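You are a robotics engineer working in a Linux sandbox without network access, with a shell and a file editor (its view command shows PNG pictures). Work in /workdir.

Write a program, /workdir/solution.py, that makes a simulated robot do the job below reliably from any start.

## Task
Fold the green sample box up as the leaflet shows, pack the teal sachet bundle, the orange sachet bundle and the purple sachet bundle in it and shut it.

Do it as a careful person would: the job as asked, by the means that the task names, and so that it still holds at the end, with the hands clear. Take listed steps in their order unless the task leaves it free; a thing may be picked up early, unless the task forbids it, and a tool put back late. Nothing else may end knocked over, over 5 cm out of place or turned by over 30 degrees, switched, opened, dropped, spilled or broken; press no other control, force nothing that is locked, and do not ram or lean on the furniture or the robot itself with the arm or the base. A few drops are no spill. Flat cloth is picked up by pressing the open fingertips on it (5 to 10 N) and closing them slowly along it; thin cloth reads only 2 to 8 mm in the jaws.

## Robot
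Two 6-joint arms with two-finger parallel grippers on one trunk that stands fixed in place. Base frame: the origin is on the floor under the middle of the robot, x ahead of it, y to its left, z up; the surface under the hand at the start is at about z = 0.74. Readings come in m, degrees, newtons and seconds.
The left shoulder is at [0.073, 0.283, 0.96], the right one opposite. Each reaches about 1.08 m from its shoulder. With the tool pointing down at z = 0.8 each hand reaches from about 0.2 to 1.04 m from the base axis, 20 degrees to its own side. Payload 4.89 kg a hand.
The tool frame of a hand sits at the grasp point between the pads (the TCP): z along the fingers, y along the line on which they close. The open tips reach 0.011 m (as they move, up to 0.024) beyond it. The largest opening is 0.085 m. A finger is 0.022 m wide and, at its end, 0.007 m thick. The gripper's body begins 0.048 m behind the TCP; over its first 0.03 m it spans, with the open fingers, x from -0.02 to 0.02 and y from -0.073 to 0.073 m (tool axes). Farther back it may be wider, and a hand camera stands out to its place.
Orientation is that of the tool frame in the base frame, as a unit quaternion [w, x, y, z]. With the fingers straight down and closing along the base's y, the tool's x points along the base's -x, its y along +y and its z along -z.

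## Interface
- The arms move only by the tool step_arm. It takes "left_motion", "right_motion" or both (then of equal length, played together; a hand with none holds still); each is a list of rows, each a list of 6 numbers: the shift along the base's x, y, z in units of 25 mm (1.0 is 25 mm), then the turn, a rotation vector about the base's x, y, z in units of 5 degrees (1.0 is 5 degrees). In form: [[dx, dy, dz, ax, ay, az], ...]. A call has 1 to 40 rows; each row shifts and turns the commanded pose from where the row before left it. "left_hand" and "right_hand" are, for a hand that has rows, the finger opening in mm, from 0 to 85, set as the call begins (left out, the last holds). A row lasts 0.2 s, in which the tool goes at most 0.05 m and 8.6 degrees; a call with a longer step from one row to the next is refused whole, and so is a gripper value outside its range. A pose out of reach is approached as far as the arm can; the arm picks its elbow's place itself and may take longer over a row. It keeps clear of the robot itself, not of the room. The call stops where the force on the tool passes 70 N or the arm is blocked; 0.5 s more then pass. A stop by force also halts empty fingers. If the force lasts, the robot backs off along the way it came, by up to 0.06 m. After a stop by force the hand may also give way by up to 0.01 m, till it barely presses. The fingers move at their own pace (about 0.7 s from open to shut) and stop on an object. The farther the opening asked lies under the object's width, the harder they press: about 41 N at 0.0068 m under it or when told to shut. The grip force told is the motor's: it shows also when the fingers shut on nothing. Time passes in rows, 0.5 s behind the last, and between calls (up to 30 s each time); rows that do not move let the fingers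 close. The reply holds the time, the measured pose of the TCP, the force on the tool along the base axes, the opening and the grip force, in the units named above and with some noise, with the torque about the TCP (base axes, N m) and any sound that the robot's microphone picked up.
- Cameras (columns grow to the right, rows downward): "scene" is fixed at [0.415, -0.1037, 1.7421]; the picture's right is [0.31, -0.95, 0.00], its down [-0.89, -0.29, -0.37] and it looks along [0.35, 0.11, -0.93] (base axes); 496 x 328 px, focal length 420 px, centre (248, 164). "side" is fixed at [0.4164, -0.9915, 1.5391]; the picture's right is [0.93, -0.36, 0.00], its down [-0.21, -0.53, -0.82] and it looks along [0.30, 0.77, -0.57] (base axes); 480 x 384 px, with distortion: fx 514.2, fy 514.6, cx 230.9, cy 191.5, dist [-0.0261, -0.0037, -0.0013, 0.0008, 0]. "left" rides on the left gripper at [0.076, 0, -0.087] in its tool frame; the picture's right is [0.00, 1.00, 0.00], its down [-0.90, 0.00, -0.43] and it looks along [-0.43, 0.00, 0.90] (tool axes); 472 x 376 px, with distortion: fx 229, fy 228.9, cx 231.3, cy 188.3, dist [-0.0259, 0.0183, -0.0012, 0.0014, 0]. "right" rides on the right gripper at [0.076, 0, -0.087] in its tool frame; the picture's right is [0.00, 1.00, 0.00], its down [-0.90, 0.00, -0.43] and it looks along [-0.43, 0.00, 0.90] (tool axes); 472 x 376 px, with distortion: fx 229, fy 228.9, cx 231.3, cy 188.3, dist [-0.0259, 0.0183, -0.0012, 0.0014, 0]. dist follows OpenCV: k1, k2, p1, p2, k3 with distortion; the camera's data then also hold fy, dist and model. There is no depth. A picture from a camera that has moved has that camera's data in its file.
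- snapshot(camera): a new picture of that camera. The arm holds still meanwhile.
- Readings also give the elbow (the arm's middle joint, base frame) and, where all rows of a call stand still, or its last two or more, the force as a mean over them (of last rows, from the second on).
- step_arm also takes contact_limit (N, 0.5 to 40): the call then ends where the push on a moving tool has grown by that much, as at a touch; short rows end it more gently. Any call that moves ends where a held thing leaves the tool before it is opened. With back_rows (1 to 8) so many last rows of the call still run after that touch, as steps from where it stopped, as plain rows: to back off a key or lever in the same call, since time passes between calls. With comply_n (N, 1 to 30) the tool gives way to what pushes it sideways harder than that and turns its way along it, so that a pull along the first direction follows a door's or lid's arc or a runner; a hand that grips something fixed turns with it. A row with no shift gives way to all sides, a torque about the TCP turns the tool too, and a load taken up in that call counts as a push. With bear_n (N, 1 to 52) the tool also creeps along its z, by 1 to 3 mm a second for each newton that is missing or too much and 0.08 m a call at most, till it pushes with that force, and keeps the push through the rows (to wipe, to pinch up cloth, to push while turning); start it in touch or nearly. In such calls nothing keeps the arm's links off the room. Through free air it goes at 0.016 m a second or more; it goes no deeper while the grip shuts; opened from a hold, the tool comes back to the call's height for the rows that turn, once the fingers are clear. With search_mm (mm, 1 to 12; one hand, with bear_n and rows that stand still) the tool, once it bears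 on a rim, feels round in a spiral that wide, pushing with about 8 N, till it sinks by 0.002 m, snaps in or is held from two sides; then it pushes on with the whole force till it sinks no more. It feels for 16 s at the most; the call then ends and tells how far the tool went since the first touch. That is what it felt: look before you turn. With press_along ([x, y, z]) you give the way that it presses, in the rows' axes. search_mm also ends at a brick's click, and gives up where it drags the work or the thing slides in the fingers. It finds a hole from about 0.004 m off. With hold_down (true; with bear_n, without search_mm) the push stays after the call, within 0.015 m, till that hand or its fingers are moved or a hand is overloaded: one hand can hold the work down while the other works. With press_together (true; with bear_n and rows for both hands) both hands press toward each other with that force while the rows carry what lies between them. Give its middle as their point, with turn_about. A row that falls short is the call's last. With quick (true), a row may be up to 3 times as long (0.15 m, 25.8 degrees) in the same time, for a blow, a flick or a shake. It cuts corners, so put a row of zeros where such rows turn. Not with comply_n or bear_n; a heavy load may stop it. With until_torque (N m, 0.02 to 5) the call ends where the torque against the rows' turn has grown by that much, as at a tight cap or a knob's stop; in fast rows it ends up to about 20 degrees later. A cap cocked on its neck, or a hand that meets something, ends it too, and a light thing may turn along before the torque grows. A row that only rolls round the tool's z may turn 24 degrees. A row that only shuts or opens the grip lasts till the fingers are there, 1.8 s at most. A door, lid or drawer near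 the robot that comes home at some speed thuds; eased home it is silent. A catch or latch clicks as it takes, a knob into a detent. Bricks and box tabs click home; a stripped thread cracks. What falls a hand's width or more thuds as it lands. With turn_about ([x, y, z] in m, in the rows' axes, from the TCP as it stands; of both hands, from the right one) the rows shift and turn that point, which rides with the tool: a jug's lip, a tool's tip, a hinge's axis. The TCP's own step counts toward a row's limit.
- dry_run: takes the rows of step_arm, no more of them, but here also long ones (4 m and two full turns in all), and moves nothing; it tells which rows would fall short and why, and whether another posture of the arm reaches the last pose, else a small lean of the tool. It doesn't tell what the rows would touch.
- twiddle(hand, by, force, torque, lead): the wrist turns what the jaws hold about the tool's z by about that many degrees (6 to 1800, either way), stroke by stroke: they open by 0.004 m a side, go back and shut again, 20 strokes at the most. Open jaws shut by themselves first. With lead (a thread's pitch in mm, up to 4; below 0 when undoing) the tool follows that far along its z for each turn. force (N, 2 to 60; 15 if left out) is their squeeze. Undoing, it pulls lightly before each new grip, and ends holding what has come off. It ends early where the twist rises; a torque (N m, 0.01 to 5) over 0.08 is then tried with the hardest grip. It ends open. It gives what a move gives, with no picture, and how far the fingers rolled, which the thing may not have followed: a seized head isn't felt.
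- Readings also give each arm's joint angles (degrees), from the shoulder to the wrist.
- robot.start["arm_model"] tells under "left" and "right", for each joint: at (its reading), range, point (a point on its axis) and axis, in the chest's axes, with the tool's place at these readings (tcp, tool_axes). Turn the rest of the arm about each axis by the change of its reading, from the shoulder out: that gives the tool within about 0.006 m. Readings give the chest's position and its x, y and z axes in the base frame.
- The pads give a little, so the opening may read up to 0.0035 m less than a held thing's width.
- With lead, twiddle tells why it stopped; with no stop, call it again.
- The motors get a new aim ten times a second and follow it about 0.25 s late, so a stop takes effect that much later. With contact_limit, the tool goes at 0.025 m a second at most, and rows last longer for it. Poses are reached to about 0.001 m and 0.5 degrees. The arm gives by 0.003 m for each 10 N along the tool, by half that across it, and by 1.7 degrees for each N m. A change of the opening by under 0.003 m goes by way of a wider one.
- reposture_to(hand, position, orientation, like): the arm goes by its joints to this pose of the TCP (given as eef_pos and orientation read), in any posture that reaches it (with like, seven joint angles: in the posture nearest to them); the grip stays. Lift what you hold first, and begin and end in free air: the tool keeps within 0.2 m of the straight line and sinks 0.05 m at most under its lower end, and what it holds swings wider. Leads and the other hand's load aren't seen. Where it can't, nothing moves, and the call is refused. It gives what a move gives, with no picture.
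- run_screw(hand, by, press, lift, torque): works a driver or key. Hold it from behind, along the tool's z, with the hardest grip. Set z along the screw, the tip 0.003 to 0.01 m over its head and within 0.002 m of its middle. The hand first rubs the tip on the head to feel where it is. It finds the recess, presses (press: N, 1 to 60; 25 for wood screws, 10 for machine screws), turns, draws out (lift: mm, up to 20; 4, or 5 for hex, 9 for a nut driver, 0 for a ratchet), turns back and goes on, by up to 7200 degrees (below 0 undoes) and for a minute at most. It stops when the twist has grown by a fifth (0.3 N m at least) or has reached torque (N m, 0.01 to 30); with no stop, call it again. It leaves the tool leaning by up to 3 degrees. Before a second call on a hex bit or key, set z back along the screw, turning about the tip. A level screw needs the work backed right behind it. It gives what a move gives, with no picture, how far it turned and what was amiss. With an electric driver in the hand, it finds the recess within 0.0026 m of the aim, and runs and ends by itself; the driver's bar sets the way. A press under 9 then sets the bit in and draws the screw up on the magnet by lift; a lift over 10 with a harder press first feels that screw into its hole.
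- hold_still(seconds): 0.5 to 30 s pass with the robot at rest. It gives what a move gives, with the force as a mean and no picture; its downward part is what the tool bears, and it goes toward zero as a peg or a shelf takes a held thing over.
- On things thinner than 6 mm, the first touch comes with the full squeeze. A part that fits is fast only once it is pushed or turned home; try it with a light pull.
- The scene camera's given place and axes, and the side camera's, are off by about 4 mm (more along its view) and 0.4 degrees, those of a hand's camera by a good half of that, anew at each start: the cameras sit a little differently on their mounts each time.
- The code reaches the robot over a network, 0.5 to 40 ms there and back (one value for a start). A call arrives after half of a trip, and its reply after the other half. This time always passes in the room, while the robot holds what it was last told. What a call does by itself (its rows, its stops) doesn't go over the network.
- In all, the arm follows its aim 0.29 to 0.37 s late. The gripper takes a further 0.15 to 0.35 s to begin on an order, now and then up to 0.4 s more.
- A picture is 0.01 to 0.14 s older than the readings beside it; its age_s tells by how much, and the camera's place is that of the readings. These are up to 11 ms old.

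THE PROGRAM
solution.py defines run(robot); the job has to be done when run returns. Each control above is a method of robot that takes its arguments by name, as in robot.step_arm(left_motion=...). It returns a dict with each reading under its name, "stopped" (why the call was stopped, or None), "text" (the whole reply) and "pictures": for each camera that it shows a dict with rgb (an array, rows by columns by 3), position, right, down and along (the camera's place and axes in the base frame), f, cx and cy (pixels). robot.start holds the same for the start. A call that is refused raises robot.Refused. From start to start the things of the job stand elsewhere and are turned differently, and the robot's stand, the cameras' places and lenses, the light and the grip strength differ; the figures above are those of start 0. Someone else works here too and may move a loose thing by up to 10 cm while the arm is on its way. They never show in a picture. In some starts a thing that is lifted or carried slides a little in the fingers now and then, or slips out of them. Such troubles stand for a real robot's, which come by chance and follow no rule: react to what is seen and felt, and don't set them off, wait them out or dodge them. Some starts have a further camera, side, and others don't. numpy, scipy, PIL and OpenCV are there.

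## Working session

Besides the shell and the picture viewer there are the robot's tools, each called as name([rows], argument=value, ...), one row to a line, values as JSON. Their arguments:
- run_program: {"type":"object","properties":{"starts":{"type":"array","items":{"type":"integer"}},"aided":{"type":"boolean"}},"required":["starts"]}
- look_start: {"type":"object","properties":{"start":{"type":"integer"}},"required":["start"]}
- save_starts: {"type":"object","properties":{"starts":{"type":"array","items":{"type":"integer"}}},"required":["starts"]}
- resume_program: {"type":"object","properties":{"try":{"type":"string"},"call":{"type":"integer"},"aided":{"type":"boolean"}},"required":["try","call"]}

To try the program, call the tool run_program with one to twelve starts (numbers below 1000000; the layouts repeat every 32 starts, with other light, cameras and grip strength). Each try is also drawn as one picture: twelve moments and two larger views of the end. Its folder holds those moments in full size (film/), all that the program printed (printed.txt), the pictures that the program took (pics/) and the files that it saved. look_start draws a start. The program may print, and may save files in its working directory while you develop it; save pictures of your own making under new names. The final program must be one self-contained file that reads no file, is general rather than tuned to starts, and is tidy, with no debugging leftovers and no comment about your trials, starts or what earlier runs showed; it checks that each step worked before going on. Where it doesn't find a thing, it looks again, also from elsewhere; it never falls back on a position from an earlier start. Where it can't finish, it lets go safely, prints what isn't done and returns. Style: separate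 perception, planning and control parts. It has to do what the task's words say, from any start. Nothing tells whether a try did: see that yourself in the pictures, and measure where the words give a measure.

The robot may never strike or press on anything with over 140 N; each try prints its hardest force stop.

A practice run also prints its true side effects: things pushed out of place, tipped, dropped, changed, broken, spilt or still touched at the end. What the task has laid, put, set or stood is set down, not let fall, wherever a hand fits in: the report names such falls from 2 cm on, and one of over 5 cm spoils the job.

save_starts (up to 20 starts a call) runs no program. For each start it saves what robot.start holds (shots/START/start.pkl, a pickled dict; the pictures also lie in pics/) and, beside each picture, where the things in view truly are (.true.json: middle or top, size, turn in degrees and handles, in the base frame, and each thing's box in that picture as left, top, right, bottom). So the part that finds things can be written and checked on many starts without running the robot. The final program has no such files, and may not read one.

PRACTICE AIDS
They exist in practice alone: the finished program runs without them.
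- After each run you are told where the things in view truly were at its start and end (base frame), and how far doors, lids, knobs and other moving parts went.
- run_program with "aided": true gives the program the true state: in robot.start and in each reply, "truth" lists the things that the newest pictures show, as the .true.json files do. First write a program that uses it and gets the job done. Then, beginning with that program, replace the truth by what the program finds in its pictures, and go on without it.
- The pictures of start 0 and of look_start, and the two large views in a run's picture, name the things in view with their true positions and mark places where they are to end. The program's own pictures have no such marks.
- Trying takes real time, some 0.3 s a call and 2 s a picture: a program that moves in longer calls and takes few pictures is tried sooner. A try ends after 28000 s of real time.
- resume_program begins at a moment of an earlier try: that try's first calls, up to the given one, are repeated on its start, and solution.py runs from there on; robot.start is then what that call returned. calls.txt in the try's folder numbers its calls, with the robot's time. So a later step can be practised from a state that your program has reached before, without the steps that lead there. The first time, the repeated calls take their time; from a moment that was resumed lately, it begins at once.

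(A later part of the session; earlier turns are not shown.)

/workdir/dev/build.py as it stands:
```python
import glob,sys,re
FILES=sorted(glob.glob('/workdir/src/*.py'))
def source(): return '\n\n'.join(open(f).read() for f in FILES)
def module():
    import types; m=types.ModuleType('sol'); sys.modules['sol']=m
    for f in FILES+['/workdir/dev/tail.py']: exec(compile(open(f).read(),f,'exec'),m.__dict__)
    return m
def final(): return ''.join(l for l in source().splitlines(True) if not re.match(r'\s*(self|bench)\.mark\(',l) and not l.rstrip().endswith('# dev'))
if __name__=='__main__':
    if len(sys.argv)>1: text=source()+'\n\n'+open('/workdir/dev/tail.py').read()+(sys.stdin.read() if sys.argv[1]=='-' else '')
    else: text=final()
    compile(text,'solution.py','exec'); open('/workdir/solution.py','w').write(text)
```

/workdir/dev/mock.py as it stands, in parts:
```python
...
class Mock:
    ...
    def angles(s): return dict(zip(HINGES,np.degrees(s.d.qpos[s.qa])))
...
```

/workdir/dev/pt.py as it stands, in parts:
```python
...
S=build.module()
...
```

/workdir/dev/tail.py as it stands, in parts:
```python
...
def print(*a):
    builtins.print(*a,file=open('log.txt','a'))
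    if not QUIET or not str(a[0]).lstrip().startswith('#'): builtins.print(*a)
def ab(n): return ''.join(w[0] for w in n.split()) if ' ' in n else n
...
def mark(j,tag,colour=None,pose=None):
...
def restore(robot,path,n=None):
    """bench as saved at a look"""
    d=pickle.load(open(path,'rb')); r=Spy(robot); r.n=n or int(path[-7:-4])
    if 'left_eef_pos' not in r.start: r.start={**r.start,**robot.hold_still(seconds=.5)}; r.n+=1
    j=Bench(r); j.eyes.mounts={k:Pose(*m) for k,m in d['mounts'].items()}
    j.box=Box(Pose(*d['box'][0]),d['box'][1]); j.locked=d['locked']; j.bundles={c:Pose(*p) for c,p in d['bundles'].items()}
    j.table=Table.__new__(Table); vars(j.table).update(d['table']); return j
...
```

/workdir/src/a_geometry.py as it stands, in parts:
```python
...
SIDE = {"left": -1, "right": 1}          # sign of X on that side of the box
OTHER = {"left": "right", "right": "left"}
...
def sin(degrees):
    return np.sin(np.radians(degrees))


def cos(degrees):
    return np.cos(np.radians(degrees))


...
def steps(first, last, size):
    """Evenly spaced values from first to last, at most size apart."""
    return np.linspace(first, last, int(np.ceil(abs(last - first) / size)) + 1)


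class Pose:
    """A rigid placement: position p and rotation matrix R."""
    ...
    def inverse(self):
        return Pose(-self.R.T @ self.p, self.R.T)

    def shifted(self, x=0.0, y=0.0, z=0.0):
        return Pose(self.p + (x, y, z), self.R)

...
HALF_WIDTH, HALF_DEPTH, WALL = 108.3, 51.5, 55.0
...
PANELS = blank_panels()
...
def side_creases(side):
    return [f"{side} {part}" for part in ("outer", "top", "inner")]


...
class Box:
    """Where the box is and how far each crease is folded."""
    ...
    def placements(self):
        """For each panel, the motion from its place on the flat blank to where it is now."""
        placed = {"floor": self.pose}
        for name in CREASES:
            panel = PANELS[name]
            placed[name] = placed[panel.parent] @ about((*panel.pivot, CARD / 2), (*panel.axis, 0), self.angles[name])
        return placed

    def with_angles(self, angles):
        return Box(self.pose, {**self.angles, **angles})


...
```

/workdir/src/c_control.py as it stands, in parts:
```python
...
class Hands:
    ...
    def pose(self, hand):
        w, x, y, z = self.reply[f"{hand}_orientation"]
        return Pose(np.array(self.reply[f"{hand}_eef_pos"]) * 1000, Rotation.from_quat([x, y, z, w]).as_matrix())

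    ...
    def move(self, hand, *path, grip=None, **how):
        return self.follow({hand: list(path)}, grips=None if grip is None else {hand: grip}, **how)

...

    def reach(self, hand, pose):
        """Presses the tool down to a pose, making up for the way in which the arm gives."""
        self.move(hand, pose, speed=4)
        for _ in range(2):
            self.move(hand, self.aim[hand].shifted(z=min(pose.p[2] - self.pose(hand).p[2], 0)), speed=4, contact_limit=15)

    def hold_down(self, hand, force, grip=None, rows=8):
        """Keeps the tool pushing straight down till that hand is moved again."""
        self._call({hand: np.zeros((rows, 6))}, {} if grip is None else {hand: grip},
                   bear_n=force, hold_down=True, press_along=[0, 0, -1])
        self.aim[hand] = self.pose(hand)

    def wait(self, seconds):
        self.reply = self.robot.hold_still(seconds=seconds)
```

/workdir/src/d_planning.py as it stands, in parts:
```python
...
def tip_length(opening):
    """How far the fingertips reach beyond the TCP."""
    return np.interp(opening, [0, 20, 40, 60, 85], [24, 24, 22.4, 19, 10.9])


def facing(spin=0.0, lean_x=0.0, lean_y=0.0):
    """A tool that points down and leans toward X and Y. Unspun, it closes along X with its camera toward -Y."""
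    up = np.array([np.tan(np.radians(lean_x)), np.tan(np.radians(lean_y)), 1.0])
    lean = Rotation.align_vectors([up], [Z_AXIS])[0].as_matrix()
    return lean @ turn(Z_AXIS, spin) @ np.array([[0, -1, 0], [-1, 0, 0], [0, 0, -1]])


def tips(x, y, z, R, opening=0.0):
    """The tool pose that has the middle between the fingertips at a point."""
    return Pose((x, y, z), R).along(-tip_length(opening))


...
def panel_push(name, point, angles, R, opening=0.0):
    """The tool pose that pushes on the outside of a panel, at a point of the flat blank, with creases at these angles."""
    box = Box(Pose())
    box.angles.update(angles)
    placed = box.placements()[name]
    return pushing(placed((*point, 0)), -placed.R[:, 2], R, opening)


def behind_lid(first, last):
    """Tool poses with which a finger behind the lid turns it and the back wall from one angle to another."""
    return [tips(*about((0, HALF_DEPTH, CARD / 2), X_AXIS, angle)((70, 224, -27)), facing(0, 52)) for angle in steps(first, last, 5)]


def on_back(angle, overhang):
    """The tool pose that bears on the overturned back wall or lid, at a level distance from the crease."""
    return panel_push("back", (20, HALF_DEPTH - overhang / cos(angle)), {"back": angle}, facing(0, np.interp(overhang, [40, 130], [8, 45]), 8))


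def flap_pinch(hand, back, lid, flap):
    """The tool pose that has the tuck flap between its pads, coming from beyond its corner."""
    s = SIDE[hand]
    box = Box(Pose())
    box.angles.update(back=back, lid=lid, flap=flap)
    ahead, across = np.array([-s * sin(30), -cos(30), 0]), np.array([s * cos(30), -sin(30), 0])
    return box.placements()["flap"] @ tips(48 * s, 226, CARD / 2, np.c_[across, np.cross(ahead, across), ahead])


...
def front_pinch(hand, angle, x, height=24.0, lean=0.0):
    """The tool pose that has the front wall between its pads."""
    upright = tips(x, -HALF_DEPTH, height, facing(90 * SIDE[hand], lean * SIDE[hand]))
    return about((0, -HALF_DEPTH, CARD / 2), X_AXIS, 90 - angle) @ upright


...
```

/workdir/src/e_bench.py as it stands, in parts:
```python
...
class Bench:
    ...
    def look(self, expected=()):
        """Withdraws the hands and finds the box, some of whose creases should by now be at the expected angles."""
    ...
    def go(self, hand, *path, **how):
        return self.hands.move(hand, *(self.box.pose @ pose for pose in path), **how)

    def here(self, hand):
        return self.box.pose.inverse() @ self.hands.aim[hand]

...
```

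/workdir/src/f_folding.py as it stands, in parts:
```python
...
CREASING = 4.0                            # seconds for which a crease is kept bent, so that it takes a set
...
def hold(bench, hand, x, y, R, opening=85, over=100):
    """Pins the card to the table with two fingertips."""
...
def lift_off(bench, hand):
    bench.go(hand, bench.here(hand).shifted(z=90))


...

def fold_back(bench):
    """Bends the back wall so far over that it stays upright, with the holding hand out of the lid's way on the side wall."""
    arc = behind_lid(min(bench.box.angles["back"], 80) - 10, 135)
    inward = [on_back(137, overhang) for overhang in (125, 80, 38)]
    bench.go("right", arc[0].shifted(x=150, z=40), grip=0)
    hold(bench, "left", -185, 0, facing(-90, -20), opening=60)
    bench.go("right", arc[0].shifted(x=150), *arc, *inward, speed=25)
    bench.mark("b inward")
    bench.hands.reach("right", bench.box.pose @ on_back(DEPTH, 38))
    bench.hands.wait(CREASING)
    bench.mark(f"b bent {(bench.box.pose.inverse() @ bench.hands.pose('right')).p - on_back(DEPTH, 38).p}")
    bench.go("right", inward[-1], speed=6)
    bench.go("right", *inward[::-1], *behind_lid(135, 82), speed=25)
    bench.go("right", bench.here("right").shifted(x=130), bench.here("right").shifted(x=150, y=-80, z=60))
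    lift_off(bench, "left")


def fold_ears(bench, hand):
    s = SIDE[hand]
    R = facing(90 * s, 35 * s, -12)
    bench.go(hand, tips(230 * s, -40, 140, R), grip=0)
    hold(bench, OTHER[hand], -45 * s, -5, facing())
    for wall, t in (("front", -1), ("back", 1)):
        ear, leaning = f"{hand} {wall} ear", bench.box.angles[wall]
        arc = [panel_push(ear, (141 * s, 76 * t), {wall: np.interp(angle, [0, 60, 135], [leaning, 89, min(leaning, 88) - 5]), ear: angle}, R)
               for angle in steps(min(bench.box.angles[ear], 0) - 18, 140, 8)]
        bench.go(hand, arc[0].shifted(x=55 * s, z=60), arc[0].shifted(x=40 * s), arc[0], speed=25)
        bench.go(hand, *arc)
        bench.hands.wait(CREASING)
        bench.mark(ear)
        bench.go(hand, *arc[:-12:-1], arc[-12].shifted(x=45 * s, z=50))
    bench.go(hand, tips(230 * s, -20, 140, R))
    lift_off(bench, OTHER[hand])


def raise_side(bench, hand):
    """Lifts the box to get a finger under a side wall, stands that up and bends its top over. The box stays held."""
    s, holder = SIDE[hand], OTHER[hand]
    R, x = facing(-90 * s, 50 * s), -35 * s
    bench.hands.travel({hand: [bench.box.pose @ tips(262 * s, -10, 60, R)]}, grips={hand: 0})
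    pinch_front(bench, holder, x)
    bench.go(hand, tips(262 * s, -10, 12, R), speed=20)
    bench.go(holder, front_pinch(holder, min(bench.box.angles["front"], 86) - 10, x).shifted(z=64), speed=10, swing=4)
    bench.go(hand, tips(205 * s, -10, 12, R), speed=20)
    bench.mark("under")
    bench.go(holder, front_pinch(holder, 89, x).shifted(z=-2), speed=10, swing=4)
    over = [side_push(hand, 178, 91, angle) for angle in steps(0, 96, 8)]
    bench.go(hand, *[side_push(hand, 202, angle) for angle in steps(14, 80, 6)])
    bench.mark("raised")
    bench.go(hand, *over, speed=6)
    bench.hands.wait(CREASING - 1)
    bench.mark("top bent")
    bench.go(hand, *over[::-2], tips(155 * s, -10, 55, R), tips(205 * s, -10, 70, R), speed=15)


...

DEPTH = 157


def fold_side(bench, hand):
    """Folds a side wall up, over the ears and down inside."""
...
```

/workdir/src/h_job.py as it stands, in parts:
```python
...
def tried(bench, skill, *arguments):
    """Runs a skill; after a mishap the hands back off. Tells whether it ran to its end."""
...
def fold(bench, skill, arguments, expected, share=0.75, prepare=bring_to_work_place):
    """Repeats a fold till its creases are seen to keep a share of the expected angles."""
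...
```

```bash
cd /workdir; head -60 dev/mock.py | cut -c1-220; cat dev/dummy.py | cut -c1-220; cat dev/pt.py | cut -c1-200; python3 -c "import mujoco" ; nproc; free -g
```

```text
"""Own rough stand-in for the simulator: blank + two floating grippers."""
import numpy as np, mujoco, cv2, copy
from scipy.spatial.transform import Rotation as Rot
from scipy.spatial import ConvexHull
Z0=0.74
def rot(axis,deg):
    a=np.array(axis,float); return Rot.from_rotvec(a/np.linalg.norm(a)*np.radians(deg)).as_matrix()
def wq(R):
    q=Rot.from_matrix(R).as_quat(); return np.array([q[3],q[0],q[1],q[2]])
DOWN=np.diag([-1.,1,-1])
def rectp(x0,x1,y0,y1): return [(x0,y0),(x1,y0),(x1,y1),(x0,y1)]
PAN={'base':(None,None,None,0,[rectp(-100,100,-51.5,51.5),rectp(-108.3,108.3,10,51.5),rectp(-108.3,108.3,-51.5,-10)]),
 'front':('base',(0,-51.5),(-1,0),210,[rectp(-105,105,-106.5,-51.5)]),
 'back':('base',(0,51.5),(1,0),210,[rectp(-105,105,51.5,106.5)]),
 'lid':('back',(0,106.5),(1,0),194,[rectp(-97,97,106.5,206.1)]),
 'flap':('lid',(0,206.1),(1,0),186,[[(-93,206.1),(93,206.1),(93,236),(87,250),(73,256),(-73,256),(-87,250),(-93,236)]])}
for n,s in(('right',1),('left',-1)):
    m=lambda P:[(s*x,y) for x,y in P]
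    for w,t in(('front',-1),('back',1)):
        PAN[f'{n} {w} ear']=(w,(s*105,0),(0,-s),49,[m([(105,t*55),(153,t*55),(153,t*90),(128,t*104),(105,t*104)])])
    PAN[f'{n} outer']=('base',(s*108.3,0),(0,-s),105,[m(rectp(108.3,163.4,-52.5,52.5))])
    PAN[f'{n} top']=(f'{n} outer',(s*163.4,0),(0,-s),97,[m(rectp(163.4,170,-48.5,48.5))])
    PAN[f'{n} inner']=(f'{n} top',(s*170,0),(0,-s),97,[m([(170,-48.5),(223,-46),(223,46),(170,48.5)])])
    PAN[f'{n} wing']=('lid',(s*97,0),(0,-s),91,[m([(97,109),(112,114),(125,126),(135,139),(144,152),(144,185),(97,200)])])
HINGES=[k for k in PAN if k!='base']
def tipz(w): return np.interp(w,[0,.02,.04,.06,.085],[.024,.024,.0224,.019,.0109])
class Refused(Exception): pass
class Mock:
    Refused=Refused
    def __init__(s,box=(0.69,0,-90),edge=0.625,bundles=(),seed=0,mu=0.45,noise=1.0,latch=True,my=0.2):
        s.rng=np.random.default_rng(seed); s.noise=noise; s.edge=edge; s.use_latch=latch
        meshes=[]; 
        def mesh(V):
            meshes.append(np.array(V,float)/1000); return f'm{len(meshes)-1}'
        def body(n):
            par,pv,ax,L,polys=PAN[n]
            x=f'<body name="{n}"'+(f' pos="{box[0]} {box[1]} {Z0+0.0015}" euler="0 0 {box[2]}"><freejoint name="box"/>' if par is None else
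               f'><joint name="{n}" pos="{pv[0]/1000} {pv[1]/1000} 0" axis="{ax[0]} {ax[1]} 0" range="-60 135" damping="{0.004*L/210}" armature="2e-5" stiffness="1" solreflimit="0.007 1" solimplimit="0.99 0.999 0.001"/>'
            for P in polys: x+=f'<geom type="mesh" mesh="{mesh([(a,b,c) for a,b in P for c in(-1.5,1.5)])}" density="183" friction="{mu}" rgba=".2 .6 .3 1" contype="1" conaffinity="7"/>'
            for k in PAN:
                if PAN[k][0]==n: x+=body(k)
            return x+'</body>'
        B=body('base'); H=''; EQ=''; ACT=''
        def prism(yz,hx): return [(x,y,z) for y,z in yz for x in(-hx,hx)]
        for h,y in(('left',.3),('right',-.3)):
            ct=f'contype="{8 if h=="left" else 16}" conaffinity="{7+(16 if h=="left" else 8)}" friction="{mu}" density="0"'
            H+=f'<body name="{h}_aim" mocap="true" pos="0.6 {y} 1.02" quat="0 0 1 0"/><body name="{h}_hand" pos="0.6 {y} 1.02" quat="0 0 1 0" gravcomp="1"><freejoint/><inertial pos="0 0 0" mass="2" diaginertia="0.1 0.1 0
            G=[prism([(-37,-48),(37,-48),(62,-60),(-62,-60),(62,-72),(-62,-72),(38,-92),(-38,-92)],20),
               prism([(24,-25),(30,-25),(62,-62),(50,-62)],14),prism([(-24,-25),(-30,-25),(-62,-62),(-50,-62)],14),
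               [(40*np.cos(a),40*np.sin(a),z) for a in np.arange(12)*np.pi/6 for z in(-88,-290)],
               [(x,y_,z) for x in(65,102) for y_ in(-22,22) for z in(-78,-118)],[(x,y_,z) for x in(30,70) for y_ in(-15,15) for z in(-108,-124)],
               [(x,y_,z) for x in(-27,-55) for y_ in(-22,22) for z in(-75,-124)]]
            for i,V in enumerate(G): H+=f'<geom name="{h}_body{i}" type="mesh" mesh="{mesh(V)}" {ct} rgba=".35 .35 .4 1"/>'
            for j,t in enumerate((1,-1)):
                H+=f'<body name="{h}_f{j}" gravcomp="1"><inertial pos="0 0 0" mass="0.1" diaginertia="1e-4 1e-4 1e-4"/><joint name="{h}_y{j}" type="slide" axis="0 {t} 0" range="0 0.0425" damping="40" armature="0.3"/><joi
                F=[prism([(t*a,24-b) for a,b in[(0,0),(4,0),(6.5,1.3),(9,4),(12,8),(12,37),(0,37)]],11),prism([(t*a,24-b) for a,b in[(4,37),(13,34),(28,45),(30,68),(8,68)]],13)]
                for i,V in enumerate(F): H+=f'<geom name="{h}_fin{j}{i}" type="mesh" mesh="{mesh(V)}" {ct} priority="1" solref="0.01 1" solimp="0.998 0.9995 0.001" rgba=".2 .2 .2 1"/>'
                H+='</body>'
                EQ+=f'<joint joint1="{h}_z{j}" joint2="{h}_y{j}" polycoef="0 0.08 -4 -120 0" solref="0.007 1" solimp="0.99 0.999 0.001"/>'
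            EQ+=f'<joint joint1="{h}_y0" joint2="{h}_y1" solref="0.007 1" solimp="0.99 0.999 0.001"/>'
"""kinematic dry run: reach and wrist range of every skill"""
from pt import *
import pickle,inspect
def go(s,dx=0,dy=0,dyaw=0,edge=None):
    st=pickle.load(open(f'/workdir/shots/{s}/start.pkl','rb')); rep={}
    class R:
        start=st; Refused=KeyError; t=0
        def __init__(r): r.d=dict(st)
        def step_arm(r,**k):
            name=next((f.function for f in inspect.stack(0)[::-1] if f.function in('slide','park','pack','spread','shift_box','fold_front','lift_back','fold_back','fold_ears','fold_side','fold_wing','fold_flap','shut_lid
            for h in SIDE:
                if h+'_motion' in k:
                    p=b.hands.pose(h); n=len(k[h+'_motion'])
                    for row in k[h+'_motion']:
                        row=np.array(row); assert np.linalg.norm(row[:3])*25<=50 and np.linalg.norm(row[3:])*5<=8.6,(name,row)
                        p=Pose(p.p+row[:3]*25,turn(row[3:],5)@p.R); e=rep.setdefault(name,[999,0]); e[0]=min(e[0],spare_reach(h,p)); e[1]=max(e[1],abs(wrist_roll(h,p)))
                    r.d[h+'_eef_pos']=p.p/1000; r.d[h+'_orientation']=np.roll(Rotation.from_matrix(p.R).as_quat(),1)
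                if h+'_hand' in k: r.d[h+'_opening']=k[h+'_hand']/1000
            r.t+=n*.2+.5; r.d['text']=''; return dict(r.d)
        def hold_still(r,seconds): r.t+=seconds; return dict(r.d)
    r=R(); b=S.Bench(r)
    P=[pic(f'/workdir/shots/{s}/pics/000_{c}.png') for c in('scene','left','right')]; tp,T=truth(s)
    b.bundles={c:lying(*np.array(T[c+' sachet bundle']['centre'][:2])*1000,740,T[c+' sachet bundle']['yaw']) for c in COLOURS}
    b.box=Box(tp); b.table=Table(P,b.box,b.bundles)
    S.Bench.mark=lambda *a:None; S.Bench.confirm=lambda s:None; S.Bench.inspect_bundles=lambda s,h,n:COLOURS; S.check_grip=lambda *a:None; S.Hands.holds=lambda s,h:True
    S.has_moved=lambda *a:False; S.fit_bundle=lambda *a:(Pose(),0); S.Eyes.shoot=lambda s,*a:[None]*3; S.gap_between=lambda b:(0,72)
    def td(s,hand,pose,**k): s.move(hand,pose,speed=3); return 0
    S.Hands.touch_down=td
    def look(s,expected=()):
        s.withdraw(); s.box=s.box.with_angles(dict(expected))
        if s.box.angles['front']>0: s.box.pose=lying(*(work_place(s.table).p+(dx,dy,0)),-90+dyaw)
        if s.locked: s.box.angles.update(front=88,back=88)
    S.Bench.look=look
    for v in VIEWS: b.withdraw(v)
    try: fold_tray(b); pack_bundles(b); spread(b,'right'); shut_box(b)
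    except Unfinished as e: print('UNF',e)
    print(s,f'e{b.table.edge:.0f} {r.t:.0f}s',' '.join(f'{k}:{v[0]:.0f}/{v[1]:.0f}' for k,v in rep.items()))
if __name__=='__main__':
    go(12,21,34,7); go(12,21,-34,-7); go(12,21,-34,7); go(12,21,34,-7); go(0,-21,-34,7)
import sys,glob,json,time; sys.path.insert(0,'/workdir/dev')
import build,vis,cv2
S=build.module()
globals().update({k:v for k,v in vars(S).items() if not k.startswith('__')})
def pic(f,mounts={}):
    n=f.split('_')[-1][:-4]; return Picture(n,vis.load(f),mounts.get(n,Pose()))
def truth(s):
    T={}
    for f in glob.glob(f'/workdir/shots/{s%32}/pics/*.true.json'):
        d=json.load(open(f))
        for t in (d if isinstance(d,list) else d['things']): T[t['name']]=t
    class R: pass
    r=R(); r.things=r.seen=T
    return Spy.pose(r),T
def draw(p,box,sc=2,reach=None):
    im=cv2.resize(np.clip(p.rgb*185,0,255).astype(np.uint8)[...,::-1],None,fx=sc,fy=sc,interpolation=cv2.INTER_CUBIC)
    if box:
        for c in face_corners(box,p.camera.p): cv2.polylines(im,[np.round(np.clip((p.project(c)+.5)*sc-.5,-5000,5000)*8).astype(np.int32)],True,(0,0,255),1,cv2.LINE_AA,3)
    if reach:
        for u in p.contour_matches(box,reach)[2]: cv2.circle(im,tuple(np.round((u+.5)*sc-.5).astype(int)),1,(0,255,255),-1)
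    return im
def state(f):
    d=pickle.load(open(f,'rb')); M={k:Pose(*m) for k,m in d['mounts'].items()}
    d['P']=[Picture(n,x,M[n]) for n,x in d['shots']]; d['B']=Box(Pose(*d['box'][0]),d['box'][1]); d['T']=Box(Pose(*d['true'][0]),d['true'][1]); return d
def row(ims):
    h=max(i.shape[0] for i in ims); return np.hstack([np.pad(i,((0,h-i.shape[0]),(0,0),(0,0))) for i in ims])
2
               total        used        free      shared  buff/cache   available
Mem:               3           0           3           0           0           3
Swap:              0           0           0
```

```bash
cd /workdir; cat > dev/clear.py <<'E'
"""distance of the hand's parts from the panels and the table"""
from pt import *
def hull(V,n=400,rng=np.random.default_rng(0)):
    V=np.array(V,float); w=rng.dirichlet(np.ones(len(V))*0.08,n); return np.vstack([V,w@V])
def prism(yz,hx): return [(x,y,z) for y,z in yz for x in(-hx,hx)]
_c={}
def parts(o):
    o=round(o)
    if o not in _c:
        t=tip_length(o); h=o/2; k=np.interp(o,[0,85],[62,73])
        two=lambda f:np.vstack([hull(f(s)) for s in(1,-1)])
        _c[o]={'pad':two(lambda s:prism([(s*(h+a),t-b) for a,b in[(0,12),(12,12),(12,37),(0,37)]],11)),
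        'link':two(lambda s:prism([(s*(h+a),t-b) for a,b in[(4,37),(13,34),(28,45),(30,68),(8,68)]],13)),
        'knuckle':two(lambda s:prism([(s*(24+h*.8),-25),(s*(30+h*.8),-25),(s*k,-62),(s*k,-72),(s*38,-92),(s*30,-60)],14)),
        'palm':hull(prism([(-37,-48),(37,-48),(38,-92),(-38,-92)],20)),
        'body':hull([(40*np.cos(a),40*np.sin(a),z) for a in np.arange(16)*np.pi/8 for z in(-88,-150,-200,-290)],1500),
        'camera':np.vstack([hull([(x,y,z) for x in(65,102) for y in(-22,22) for z in(-78,-118)]),hull([(x,y,z) for x in(30,70) for y in(-15,15) for z in(-108,-124)])]),
        'plug':hull([(x,y,z) for x in(-27,-55) for y in(-22,22) for z in(-75,-124)])}
    return _c[o]
def slab(P,name):
    C=np.array(PANELS[name].outline,float); m=C.mean(0); d=[]
    for a,b in zip(C,np.roll(C,-1,0)):
        n=(b-a)[::-1]*(1,-1)/np.linalg.norm(b-a); n*=np.sign(n@(a-m)); d.append((P[:,:2]-a)@n)
    d=np.max(d,0); z=np.abs(P[:,2]-1.5)-1.5
    return np.where((d>0)|(z>0),np.hypot(np.maximum(d,0),np.maximum(z,0)),np.maximum(d,z)).min()
def near(pose,o,angles,lim=6,skip=()):
    pl=Box(Pose()).with_angles(angles).placements(); out=[]
    for k,V in parts(o).items():
        W=pose(V)
        if W[:,2].min()<lim: out.append(f'{k}/table {W[:,2].min():.0f}')
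        for n,p in pl.items():
            if n in skip: continue
            d=slab(p.inverse()(W),n)
            if d<lim: out.append(f'{k}/{S.ab(n)} {d:.0f}')
    return ' '.join(out)
def apart(a,oa,b,ob):
    A=a(np.vstack(list(parts(oa).values()))); B=b(np.vstack(list(parts(ob).values()))); return cKDTree(A).query(B)[0].min()
E
cat > /tmp/a.py <<'E'
import sys; sys.path.insert(0,'/workdir/dev')
from clear import *
for nm,R in (('old',facing(90,35,-12)),('new48',facing(0,48,-15)),('new55',facing(0,55,-10))):
  for wall,t,w0 in(('back',1,99),('front',-1,76)):
    print(nm,wall)
    for a in range(-40,151,19):
        w=np.interp(a,[0,30,150],[w0,min(w0,91),min(w0,88)]); ang={'front':74,'back':95,'right front ear':85,wall:w,f'right {wall} ear':a}
        if wall=='front': ang['right back ear']=-20
        p=panel_push(f'right {wall} ear',(141,76*t),ang,R)
        r=near(p,0,ang,5)
        if r: print('  ',a,r)
E
python3 /tmp/a.py
```

```text
old back
   -40 pad/rbe -1 palm/rw 1
   -21 pad/rbe -1 plug/rw 1
   -2 pad/rbe -1 plug/rw 4
   17 pad/rbe -1
   36 pad/rbe -1
   55 pad/rbe 1
   74 pad/rbe 4
   112 knuckle/rw 0
   131 pad/rbe 3 link/rfe 0 knuckle/rfe 5 knuckle/rw -1
   150 pad/rbe 1 knuckle/rfe 3 knuckle/rw -1 palm/rw 3
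old front
   -40 pad/rfe -1
   -21 pad/rfe -1
   -2 pad/rfe -1
   17 pad/rfe -1
   36 pad/rfe 0
   55 pad/rfe 3
   74 pad/rfe 5
   112 pad/rfe 4
   131 pad/rfe 2
   150 pad/rfe -0 link/front 1 link/rfe 2 knuckle/front 4
new48 back
   -40 pad/rbe -1
   -21 pad/rbe -1
   -2 pad/rbe -1
   17 pad/rbe 0
   36 pad/rbe 1
   55 pad/rbe 3
   74 pad/rbe 4
   93 pad/rbe 5
   112 pad/rfe 4 link/rfe 5
   150 pad/rbe 5 plug/rw -1
new48 front
   -40 pad/rfe -1
   -21 pad/rfe -1
   -2 pad/rfe -1
   17 pad/rfe 1
   36 pad/rfe 3
   55 pad/rfe 4
   74 pad/rfe 4
   93 pad/rfe 4
   112 pad/rfe 5
   131 pad/rfe 4
   150 pad/rfe 3
new55 back
   -40 pad/rbe -1
   -21 pad/rbe -1
   -2 pad/rbe -0
   17 pad/rbe 1
   36 pad/rbe 3
   55 pad/rbe 4
   112 pad/rfe 3
   150 pad/rbe 5 plug/rw 3
new55 front
   -40 pad/rfe -1
   -21 pad/rfe -1
   -2 pad/rfe -1
   17 pad/rfe 1
   36 pad/rfe 3
   55 pad/rfe 4
   150 pad/rfe 4
```

```bash
cd /workdir; python3 - <<'E'
import re
def sub(f,a,b):
    s=open(f).read(); assert s.count(a)==1,(f,a,s.count(a)); open(f,'w').write(s.replace(a,b))
def between(f,a,z,b):
    s=open(f).read(); i=s.index(a); j=s.index(z,i); open(f,'w').write(s[:i]+b+s[j:])
between('src/d_planning.py','def on_back','def flap_pinch','''def on_back(angle, reach):
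    """The tool pose that bears on the overturned back wall or lid, at a distance from the wall's crease."""
    return panel_push("back", (20, HALF_DEPTH + reach), {"back": angle}, facing(0, np.interp(reach, [55, 175], [8, 45]), 8))


''')
between('src/c_control.py','    def reach','    def hold_down','''    def press_to(self, hand, pose):
        """Presses the tool down to the height of a pose, making up for the way in which the arm gives."""
        for _ in range(2):
            self.move(hand, self.aim[hand].shifted(z=np.clip(pose.p[2] - self.pose(hand).p[2], -6, 0)), speed=3)

''')
between('src/f_folding.py','def fold_back','def raise_side','''def fold_back(bench):
    """Bends the back wall so far over that it stays upright, with the holding hand out of the lid's way on the side wall."""
    arc = behind_lid(min(bench.box.angles["back"], 80) - 10, 135)
    inward = [on_back(137, reach) for reach in (170, 110, 50)]
    down = [on_back(angle, 50) for angle in steps(140, 162, 4)]
    bench.go("right", arc[0].shifted(x=150, z=40), grip=0)
    hold(bench, "left", -185, 0, facing(-90, -20), opening=60)
    bench.go("right", arc[0].shifted(x=150), *arc, *inward, speed=25)
    bench.go("right", *down)
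    bench.mark("b inward")
    bench.hands.press_to("right", bench.box.pose @ down[-1])
    bench.hands.wait(CREASING)
    bench.mark(f"b bent {(bench.box.pose.inverse() @ bench.hands.pose('right')).p - down[-1].p}")
    bench.go("right", *down[::-2], *inward[::-1], *behind_lid(135, 82), speed=25)
    bench.go("right", bench.here("right").shifted(x=130), bench.here("right").shifted(x=150, y=-80, z=60))
    lift_off(bench, "left")


def fold_ears(bench, hand):
    s = SIDE[hand]
    R = facing(0, 52 * s, -12)
    bench.go(hand, tips(230 * s, -40, 140, R), grip=0)
    hold(bench, OTHER[hand], -45 * s, -5, facing(0, 0, -14))
    for wall, t in (("front", -1), ("back", 1)):
        ear, leaning = f"{hand} {wall} ear", bench.box.angles[wall]
        arc = [panel_push(ear, (143 * s, 70 * t), {wall: np.interp(angle, [0, 60, 135], [leaning, 89, min(leaning, 91) - 4]), ear: angle}, R)
               for angle in steps(min(bench.box.angles[ear], 0) - 20, 146, 8)]
        bench.go(hand, arc[0].shifted(x=55 * s, z=50), arc[0].shifted(x=40 * s), arc[0], speed=25)
        bench.go(hand, *arc)
        bench.hands.wait(CREASING)
        bench.mark(ear)
        bench.go(hand, *arc[:-12:-1], arc[-12].shifted(x=50 * s, z=40))
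    bench.go(hand, tips(230 * s, -20, 140, R))
    lift_off(bench, OTHER[hand])


''')
sub('src/f_folding.py','DEPTH = 157\n\n\n','')
E
cat > /tmp/a.py <<'E'
import sys; sys.path.insert(0,'/workdir/dev')
from clear import *
for a in (137,150,162): print(a,near(on_back(a,50),0,{'back':a,'front':75,'lid':-max(0,a-155)*1.6,'right back ear':-30,'left back ear':-30}))
for b in (95,100,105): print(b,near(tips(-45,-5,3,facing(0,0,-14),85),85,{'back':b,'front':80}), '|',near(tips(-45,-5,100,facing(0,0,-14),85),85,{'back':b,'front':80}))
for b in (88,93): print('pinch',b,near(front_pinch('left',89,-35),3,{'back':b,'front':89}))
E
python3 /tmp/a.py
python3 dev/build.py - <<'E'
def run(robot):
    j=restore(robot,'/workdir/runs/038_start0/state_061.pkl'); j.look()
    fold(j,fold_front,(),{"front":79},prepare=bring_to_edge); fold(j,lift_back,(),{"back":52})
    fold(j,fold_back,(),{"back":98,"left back ear":-20,"right back ear":-20},share=0.9)
    for hand in ("right", "left"):
        fold(j, fold_ears, (hand,), {f"{hand} front ear": 85, f"{hand} back ear": 85})
    for hand in ("right", "left"):
        shut = dict(zip(side_creases(hand), (90, 92, 87))); c=j.hands.clicks
        tried(j,fold_side,hand); j.look(shut)
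        if j.hands.clicks==c: return
        shut.update({f"{hand} front ear": 89, f"{hand} back ear": 89}); j.box.angles.update(shut); j.locked.update(shut)
E
```

```text
137 
150 
162 
95  | plug/flap 5
100 plug/lid 5 | body/flap 6 plug/flap -1
105 plug/lid -1 plug/flap 5 | palm/flap 6 body/flap 4 plug/flap -1
pinch 88 pad/front -0
pinch 93 pad/front -0
```

```bash
cd /workdir; sed -i 's/-45 \* s, -5, facing(0, 0, -14))/-45 * s, -5, facing(0, 0, -20))/' src/f_folding.py; sed -i 's/-45 \* s, -5, facing(0, 0, -14))/-45 * s, -5, facing(0, 0, -20))/' solution.py; grep -c "facing(0, 0, -20)" solution.py
```

```text
1
```

resume_program(try="038_start0", call=61, aided=true)

```text
start 0: the program ran to its end; ended at 463 s after 167 calls; force stops 0; side effects: none; picture: runs/045_start0/film.png
truly, at the start (base frame, m): green sample box middle [0.701, -0.052, 0.741], turned -75.0 degrees; teal sachet bundle middle [0.761, 0.212, 0.751], turned -124.0 degrees; green sample box inside top [0.704, -0.051, 0.743], turned -75.0 degrees; orange sachet bundle middle [0.944, 0.346, 0.751], turned 16.0 degrees; purple sachet bundle middle [0.915, -0.265, 0.751], turned 174.0 degrees; green sample box right front ear middle [0.659, -0.195, 0.741], turned to -0.0 degrees (shut 90.0, open 0.0); green sample box right inner wall middle [0.752, -0.242, 0.741], turned to 0.0 degrees (shut 90.0, open 0.0); green sample box right wall top middle [0.744, -0.213, 0.741], turned to 0.0 degrees (shut 90.0, open 0.0); green sample box right outer wall middle [0.736, -0.183, 0.741], turned to -0.0 degrees (shut 90.0, open 0.0); green sample box right back ear middle [0.809, -0.154, 0.741], turned to 0.0 degrees (shut 90.0, open 0.0); green sample box front wall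 middle [0.625, -0.072, 0.741], turned to 0.0 degrees (shut 90.0, open 0.0); green sample box left inner wall middle [0.649, 0.138, 0.741], turned to 0.0 degrees (shut 90.0, open 0.0); green sample box left wall top middle [0.657, 0.11, 0.741], turned to -0.0 degrees (shut 90.0, open 0.0); green sample box left back ear middle [0.742, 0.092, 0.741], turned to 0.0 degrees (shut 90.0, open 0.0); green sample box left outer wall middle [0.665, 0.08, 0.741], turned to -0.0 degrees (shut 90.0, open 0.0); green sample box left lid wing middle [0.822, 0.102, 0.741], turned to 0.0 degrees (shut 90.0, open 0.0)
truly, at the end (base frame, m): green sample box middle [0.632, -0.034, 0.741], turned -95.0 degrees; teal sachet bundle middle [0.78, 0.239, 0.751], turned -125.0 degrees; green sample box inside top [0.636, -0.034, 0.743], turned -95.0 degrees; orange sachet bundle middle [0.944, 0.346, 0.751], turned 16.0 degrees; purple sachet bundle middle [0.941, -0.26, 0.751], turned 173.0 degrees; green sample box right lid wing middle [0.68, -0.155, 0.847], turned to 0.0 degrees (shut 90.0, open 0.0); green sample box tuck flap middle [0.694, -0.039, 0.92], turned to 1.0 degrees (shut 90.0, open 0.0); green sample box left lid wing middle [0.7, 0.078, 0.847], turned to 0.0 degrees (shut 90.0, open 0.0); green sample box left wall top middle [0.641, 0.071, 0.796], turned to 94.7 degrees (shut 90.0, open 0.0); green sample box right wall top middle [0.623, -0.139, 0.796], turned to 94.8 degrees (shut 90.0, open 0.0); green sample box lid middle [0.69, -0.039, 0.846], turned to 0.6 degrees (shut 90.0, open 0.0); green sample box left outer wall middle [0.642, 0.074, 0.769], turned to 89.5 degrees (shut 90.0, open 0.0); green sample box left front ear middle [0.612, 0.073, 0.768],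 turned to 89.4 degrees (shut 90.0, open 0.0); green sample box left inner wall middle [0.641, 0.067, 0.769], turned to 84.6 degrees (shut 90.0, open 0.0); green sample box right outer wall middle [0.623, -0.142, 0.769], turned to 89.5 degrees (shut 90.0, open 0.0); green sample box right inner wall middle [0.623, -0.135, 0.769], turned to 84.4 degrees (shut 90.0, open 0.0)
truly, parts that move: green sample box right front ear turns from 90 (shut) to 0 (open) degrees: -0 at the start, -2 to 152 on the way, 89.4 at the end; green sample box right inner wall turns from 90 (shut) to 0 (open) degrees: 0 at the start, 0 to 109.6 on the way, 84.4 at the end; green sample box right wall top turns from 90 (shut) to 0 (open) degrees: 0 at the start, 0 to 99.1 on the way, 94.8 at the end; green sample box right outer wall turns from 90 (shut) to 0 (open) degrees: -0 at the start, -0 to 90.6 on the way, 89.5 at the end; green sample box right back ear turns from 90 (shut) to 0 (open) degrees: 0 at the start, -76.5 to 142.3 on the way, 89.4 at the end; green sample box front wall turns from 90 (shut) to 0 (open) degrees: 0 at the start, 0 to 135.4 on the way, 88.8 at the end; green sample box left inner wall turns from 90 (shut) to 0 (open) degrees: 0 at the start, 0 to 109.8 on the way, 84.6 at the end; green sample box left wall top turns from 90 (shut) to 0 (open) degrees: -0 at the start, -0.9 to 99.3 on the way, 94.7 at the end
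lbe=83 rfe=92 rbe=91 ro=90 rt=97 ri=11 FL [-2.   1.  -0.7] FR [ 0.9 -0.4  4.9] sp381
#178 375s over d[ 1.3 -1.5  0.5] yaw-0 t0 front=89 back=86 lfe=75 lbe=83 rfe=89 rbe=89 ro=89 rt=56 FL [-1.2 -0.6  0. ] FR [ 1.9 -1.8  0.5] sp371
#179 377s straddle d[ 1.3 -1.5  0.5] yaw-0 t0 front=89 back=86 lfe=75 lbe=83 rfe=90 rbe=90 ro=90 rt=97 ri=6 FL [-0.9 -0.7  0.7] FR [2.  0.1 0.9] sp314
   #181 STOP stopped in row 4 (right hand): the held thing left the tool; the commanded pose is now the
#182 381s down d[ 0.3 -1.6  0.5] yaw-0 t0 front=89 back=86 lfe=75 lbe=83 rfe=90 rbe=90 ro=90 rt=99 ri=56 FL [-2.5 -0.   0.3] FR [ 3.2 -0.5  4.8] sp288
#183 382s squeezed 9.2 d[ 0.3 -1.6  0.5] yaw-0 t0 front=89 back=86 lfe=75 lbe=83 rfe=90 rbe=90 ro=90 rt=70 ri=110 FL [-4.9 -1.8  2.2] FR [5.1 0.6 7. ] sp290
   #186 TEXT heard: click
#188 390s seated d[ 1.4 -2.5  0.5] yaw-0 t0 front=89 back=86 lfe=75 lbe=83 rfe=89 rbe=89 ro=90 rt=95 ri=84 FL [ 0.3  0.9 -0.3] FR [-0.  -2.9 17.2] sp282
#195 396S LOOK [631.6 -33.2] -95.0 err[-0.2  0.6] -0.0 ov0.94 front=90/89? back=87/86? lfe=84/75 lbe=85/83 rfe=86/89 rbe=82/89 ro=88/90 rt=93/95 ri=87/84 cpu20
#201 413s pinched 2.9 d[-1.1 -1.7  0.5] yaw-0 t0 front=90 back=86 lfe=75 FL [0.  0.  0.1] FR [0.3 0.1 0.8] sp236
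#204 417s under d[ 0.  -2.6 79.5] yaw-0 t14 front=90 back=86 FL [-0.   0.3  0.1] FR [ 0.7 -0.9 -0.1] sp304
#206 422s raised d[0.7 0.5 0.5] yaw-0 t0 front=89 lfe=88 lbe=87 lo=73 lt=7 li=6 FL [-0.5 -0.5  0. ] FR [0.6 0.3 0.6] sp301
#208 430s top bent d[1.7 1.5 0.5] yaw-1 t0 front=89 lfe=91 lbe=90 lo=90 lt=98 li=8 FL [-1.2  0.1  4. ] FR [2.8 0.9 0.5] sp326
#211 440s over d[0.7 0.5 0.5] yaw-0 t0 front=89 lfe=89 lbe=89 lo=86 lt=57 FL [-0.5  0.4  1.6] FR [0.7 0.2 0.4] sp310
#212 442s straddle d[0.7 0.5 0.5] yaw-0 t0 front=89 lfe=90 lbe=90 lo=90 lt=97 li=6 FL [-0.7  0.6  1.9] FR [0.8 0.3 0.6] sp266
   #214 STOP stopped in row 4 (left hand): the held thing left the tool; the commanded pose is now the 
#215 446s down d[0.7 0.5 0.5] yaw-0 t0 front=89 lfe=90 lbe=90 lo=90 lt=99 li=58 FL [1.6 0.5 2. ] FR [-2.  -0.1  0.8] sp243
#216 448s squeezed 9.1 d[0.7 1.5 0.5] yaw-0 t0 front=89 lfe=90 lbe=90 lo=90 lt=70 li=110 FL [ 3.4 -0.8  7.1] FR [-1.7  0.5  0.9] sp245
   #220 TEXT heard: click
#221 456s seated d[0.7 0.5 0.5] yaw-0 t0 front=89 lfe=89 lbe=89 lo=90 lt=95 li=85 FL [ 0.6 -3.  17.2] FR [-0.8  1.1  0.3] sp238
#228 462S LOOK [630.9 -34.8] -95.0 err[-0.8  1.1] 0.2 ov0.95 front=91/89? back=87/86? lfe=84/89 lbe=84/89? lo=87/90 lt=93/95 li=87/85 cpu24
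```

```bash
cd /workdir; head -32 runs/045_start0/log.txt | cut -c1-200
```

```text
#65 97S LOOK [644.8 -35.5] -91.7 err[-0.2  1. ] 0.2 ov0.96  cpu2
#74 124s front bent d[ 0.4  3.2 -0.5] yaw1 t0 front=135 FL [-2.8 -4.4 34.3] FR [-0.2 -5.1  1.5] sp189
#80 134S LOOK [647.3 -36.1] -91.1 err[-0.2  0.8] 0.1 ov0.96 front=79/78 cpu4
#85 144s pinched 2.7 d[-0.1 -2.3 -0.5] yaw0 t0 front=79 FL [0.1 0.2 0.6] FR [0.1 0.  0.2] sp116
#86 146s lifted d[ 0.8  3.7 77.5] yaw0 t1 front=49 FL [ 0.2  0.2 -0.9] FR [-0.7 -0.1  0.3] sp288
#88 151s set down d[-2.1 -0.3  9.5] yaw0 t10 front=72 FL [-0.2 -0.3  1.1] FR [ 0.6 -0.9  0.4] sp113
#94 161s held d[-5.1 -0.4 -0.5] yaw2 t0 front=72 back=10 lid=7 FL [-4.7 -3.3 26.6] FR [ 1.6  0.2 -1.3] sp255
#96 171s back up d[-5.2  0.6 -0.5] yaw2 t0 front=72 back=98 lid=8 FL [-4.8 -3.4 34.3] FR [-0.1  0.9  0.2] sp111
#103 181S LOOK [646.6 -30.8] -89.0 err[0.2 0.7] -0.2 ov0.94 front=73/72? back=52/51? cpu6
#111 204s b inward d[ 0.1 -2.7 -0.5] yaw-1 t0 front=72 back=145 lbe=-14 rbe=-14 FL [-0.3 -5.6 34.7] FR [-0.6 12.  21.9] sp121
#114 210s b bent [-1.1 -0.3 -1.6] d[ 0.1 -2.7 -0.5] yaw-1 t0 front=60 back=162 lid=-5 lbe=-76 rbe=-76 FL [ 1.3 -4.6 34.1] FR [-0.  -3.4 27.8] sp204
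   #117 STOP stopped in row 3 (left hand): the held thing left the tool; the commanded pose is now the 
#122 224S LOOK [643.3 -30.8] -90.2 err[0.2 0.7] 0.2 ov0.94 front=63/62? back=96/95? lbe=-39/-39 rbe=-40/-39 cpu11
#131 253s right front ear d[ 0.2  1.7 -0.5] yaw0 t0 front=69 back=95 lbe=-39 rfe=152 rbe=-39 FL [-3.9 -5.5 34.3] FR [0.2 0.4 0.5] sp186
#135 269s right back ear d[ 1.2  1.7 -0.5] yaw0 t0 front=69 back=90 lbe=-39 rfe=88 rbe=142 FL [-2.7 -4.1 33.8] FR [ 0.5 -0.4 -0.2] sp281
#142 278S LOOK [644.3 -31.7] -90.4 err[-0.   0.7] -0.1 ov0.94 front=70/69? back=90/89? lbe=-39/-39 rfe=86/88 rbe=85/82 cpu14
#151 306s left front ear d[ 0.4 -8.3 -0.5] yaw-5 t0 front=88 back=88 lfe=154 lbe=-39 rfe=84 rbe=82 FL [-0.2  0.7  0. ] FR [ 2.4 -2.4 34.5] sp230
#155 322s left back ear d[ 0.4 -8.3 -0.5] yaw-5 t0 front=88 back=85 lfe=89 lbe=144 rfe=84 rbe=82 FL [-0.5 -0.4  0.1] FR [ 1.7 -2.3 34.1] sp262
#162 332S LOOK [634.7 -31.8] -94.7 err[0.2 0.7] 0.2 ov0.94 front=80/78? back=86/85? lfe=84/75 lbe=85/83 rfe=86/83 rbe=86/82 cpu17
#168 347s pinched 2.4 d[ 0.3 -1.6  0.5] yaw-0 t0 front=80 back=85 lfe=75 lbe=83 rfe=83 FL [0.  0.2 0.1] FR [-0.1  0.  -0. ] sp228
#171 352s under d[ 1.3 -1.5 54.5] yaw1 t11 front=58 back=85 lfe=75 lbe=83 rfe=83 rbe=82 FL [-0.8  0.1 -0.3] FR [-0.   0.5 -0.4] sp306
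#173 357s raised d[ 2.3 -1.5  0.5] yaw-0 t0 front=89 back=84 lfe=75 lbe=83 rfe=88 rbe=87 ro=76 rt=6 ri=5 FL [-1.7  0.7 -0.1] FR [ 1.4  0.6 -0.6] sp260
#175 365s top bent d[ 1.3 -1.5  0.5] yaw1 t0 front=89 back=86 lfe=75 lbe=83 rfe=92 rbe=91 ro=90 rt=97 ri=11 FL [-2.   1.  -0.7] FR [ 0.9 -0.4  4.9] sp381
#178 375s over d[ 1.3 -1.5  0.5] yaw-0 t0 front=89 back=86 lfe=75 lbe=83 rfe=89 rbe=89 ro=89 rt=56 FL [-1.2 -0.6  0. ] FR [ 1.9 -1.8  0.5] sp371
#179 377s straddle d[ 1.3 -1.5  0.5] yaw-0 t0 front=89 back=86 lfe=75 lbe=83 rfe=90 rbe=90 ro=90 rt=97 ri=6 FL [-0.9 -0.7  0.7] FR [2.  0.1 0.9] sp314
   #181 STOP stopped in row 4 (right hand): the held thing left the tool; the commanded pose is now the
#182 381s down d[ 0.3 -1.6  0.5] yaw-0 t0 front=89 back=86 lfe=75 lbe=83 rfe=90 rbe=90 ro=90 rt=99 ri=56 FL [-2.5 -0.   0.3] FR [ 3.2 -0.5  4.8] sp288
#183 382s squeezed 9.2 d[ 0.3 -1.6  0.5] yaw-0 t0 front=89 back=86 lfe=75 lbe=83 rfe=90 rbe=90 ro=90 rt=70 ri=110 FL [-4.9 -1.8  2.2] FR [5.1 0.6 7. ] sp290
   #186 TEXT heard: click
#188 390s seated d[ 1.4 -2.5  0.5] yaw-0 t0 front=89 back=86 lfe=75 lbe=83 rfe=89 rbe=89 ro=90 rt=95 ri=84 FL [ 0.3  0.9 -0.3] FR [-0.  -2.9 17.2] sp282
#195 396S LOOK [631.6 -33.2] -95.0 err[-0.2  0.6] -0.0 ov0.94 front=90/89? back=87/86? lfe=84/75 lbe=85/83 rfe=86/89 rbe=82/89 ro=88/90 rt=93/95 ri=87/84 cpu20
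#201 413s pinched 2.9 d[-1.1 -1.7  0.5] yaw-0 t0 front=90 back=86 lfe=75 FL [0.  0.  0.1] FR [0.3 0.1 0.8] sp236
```

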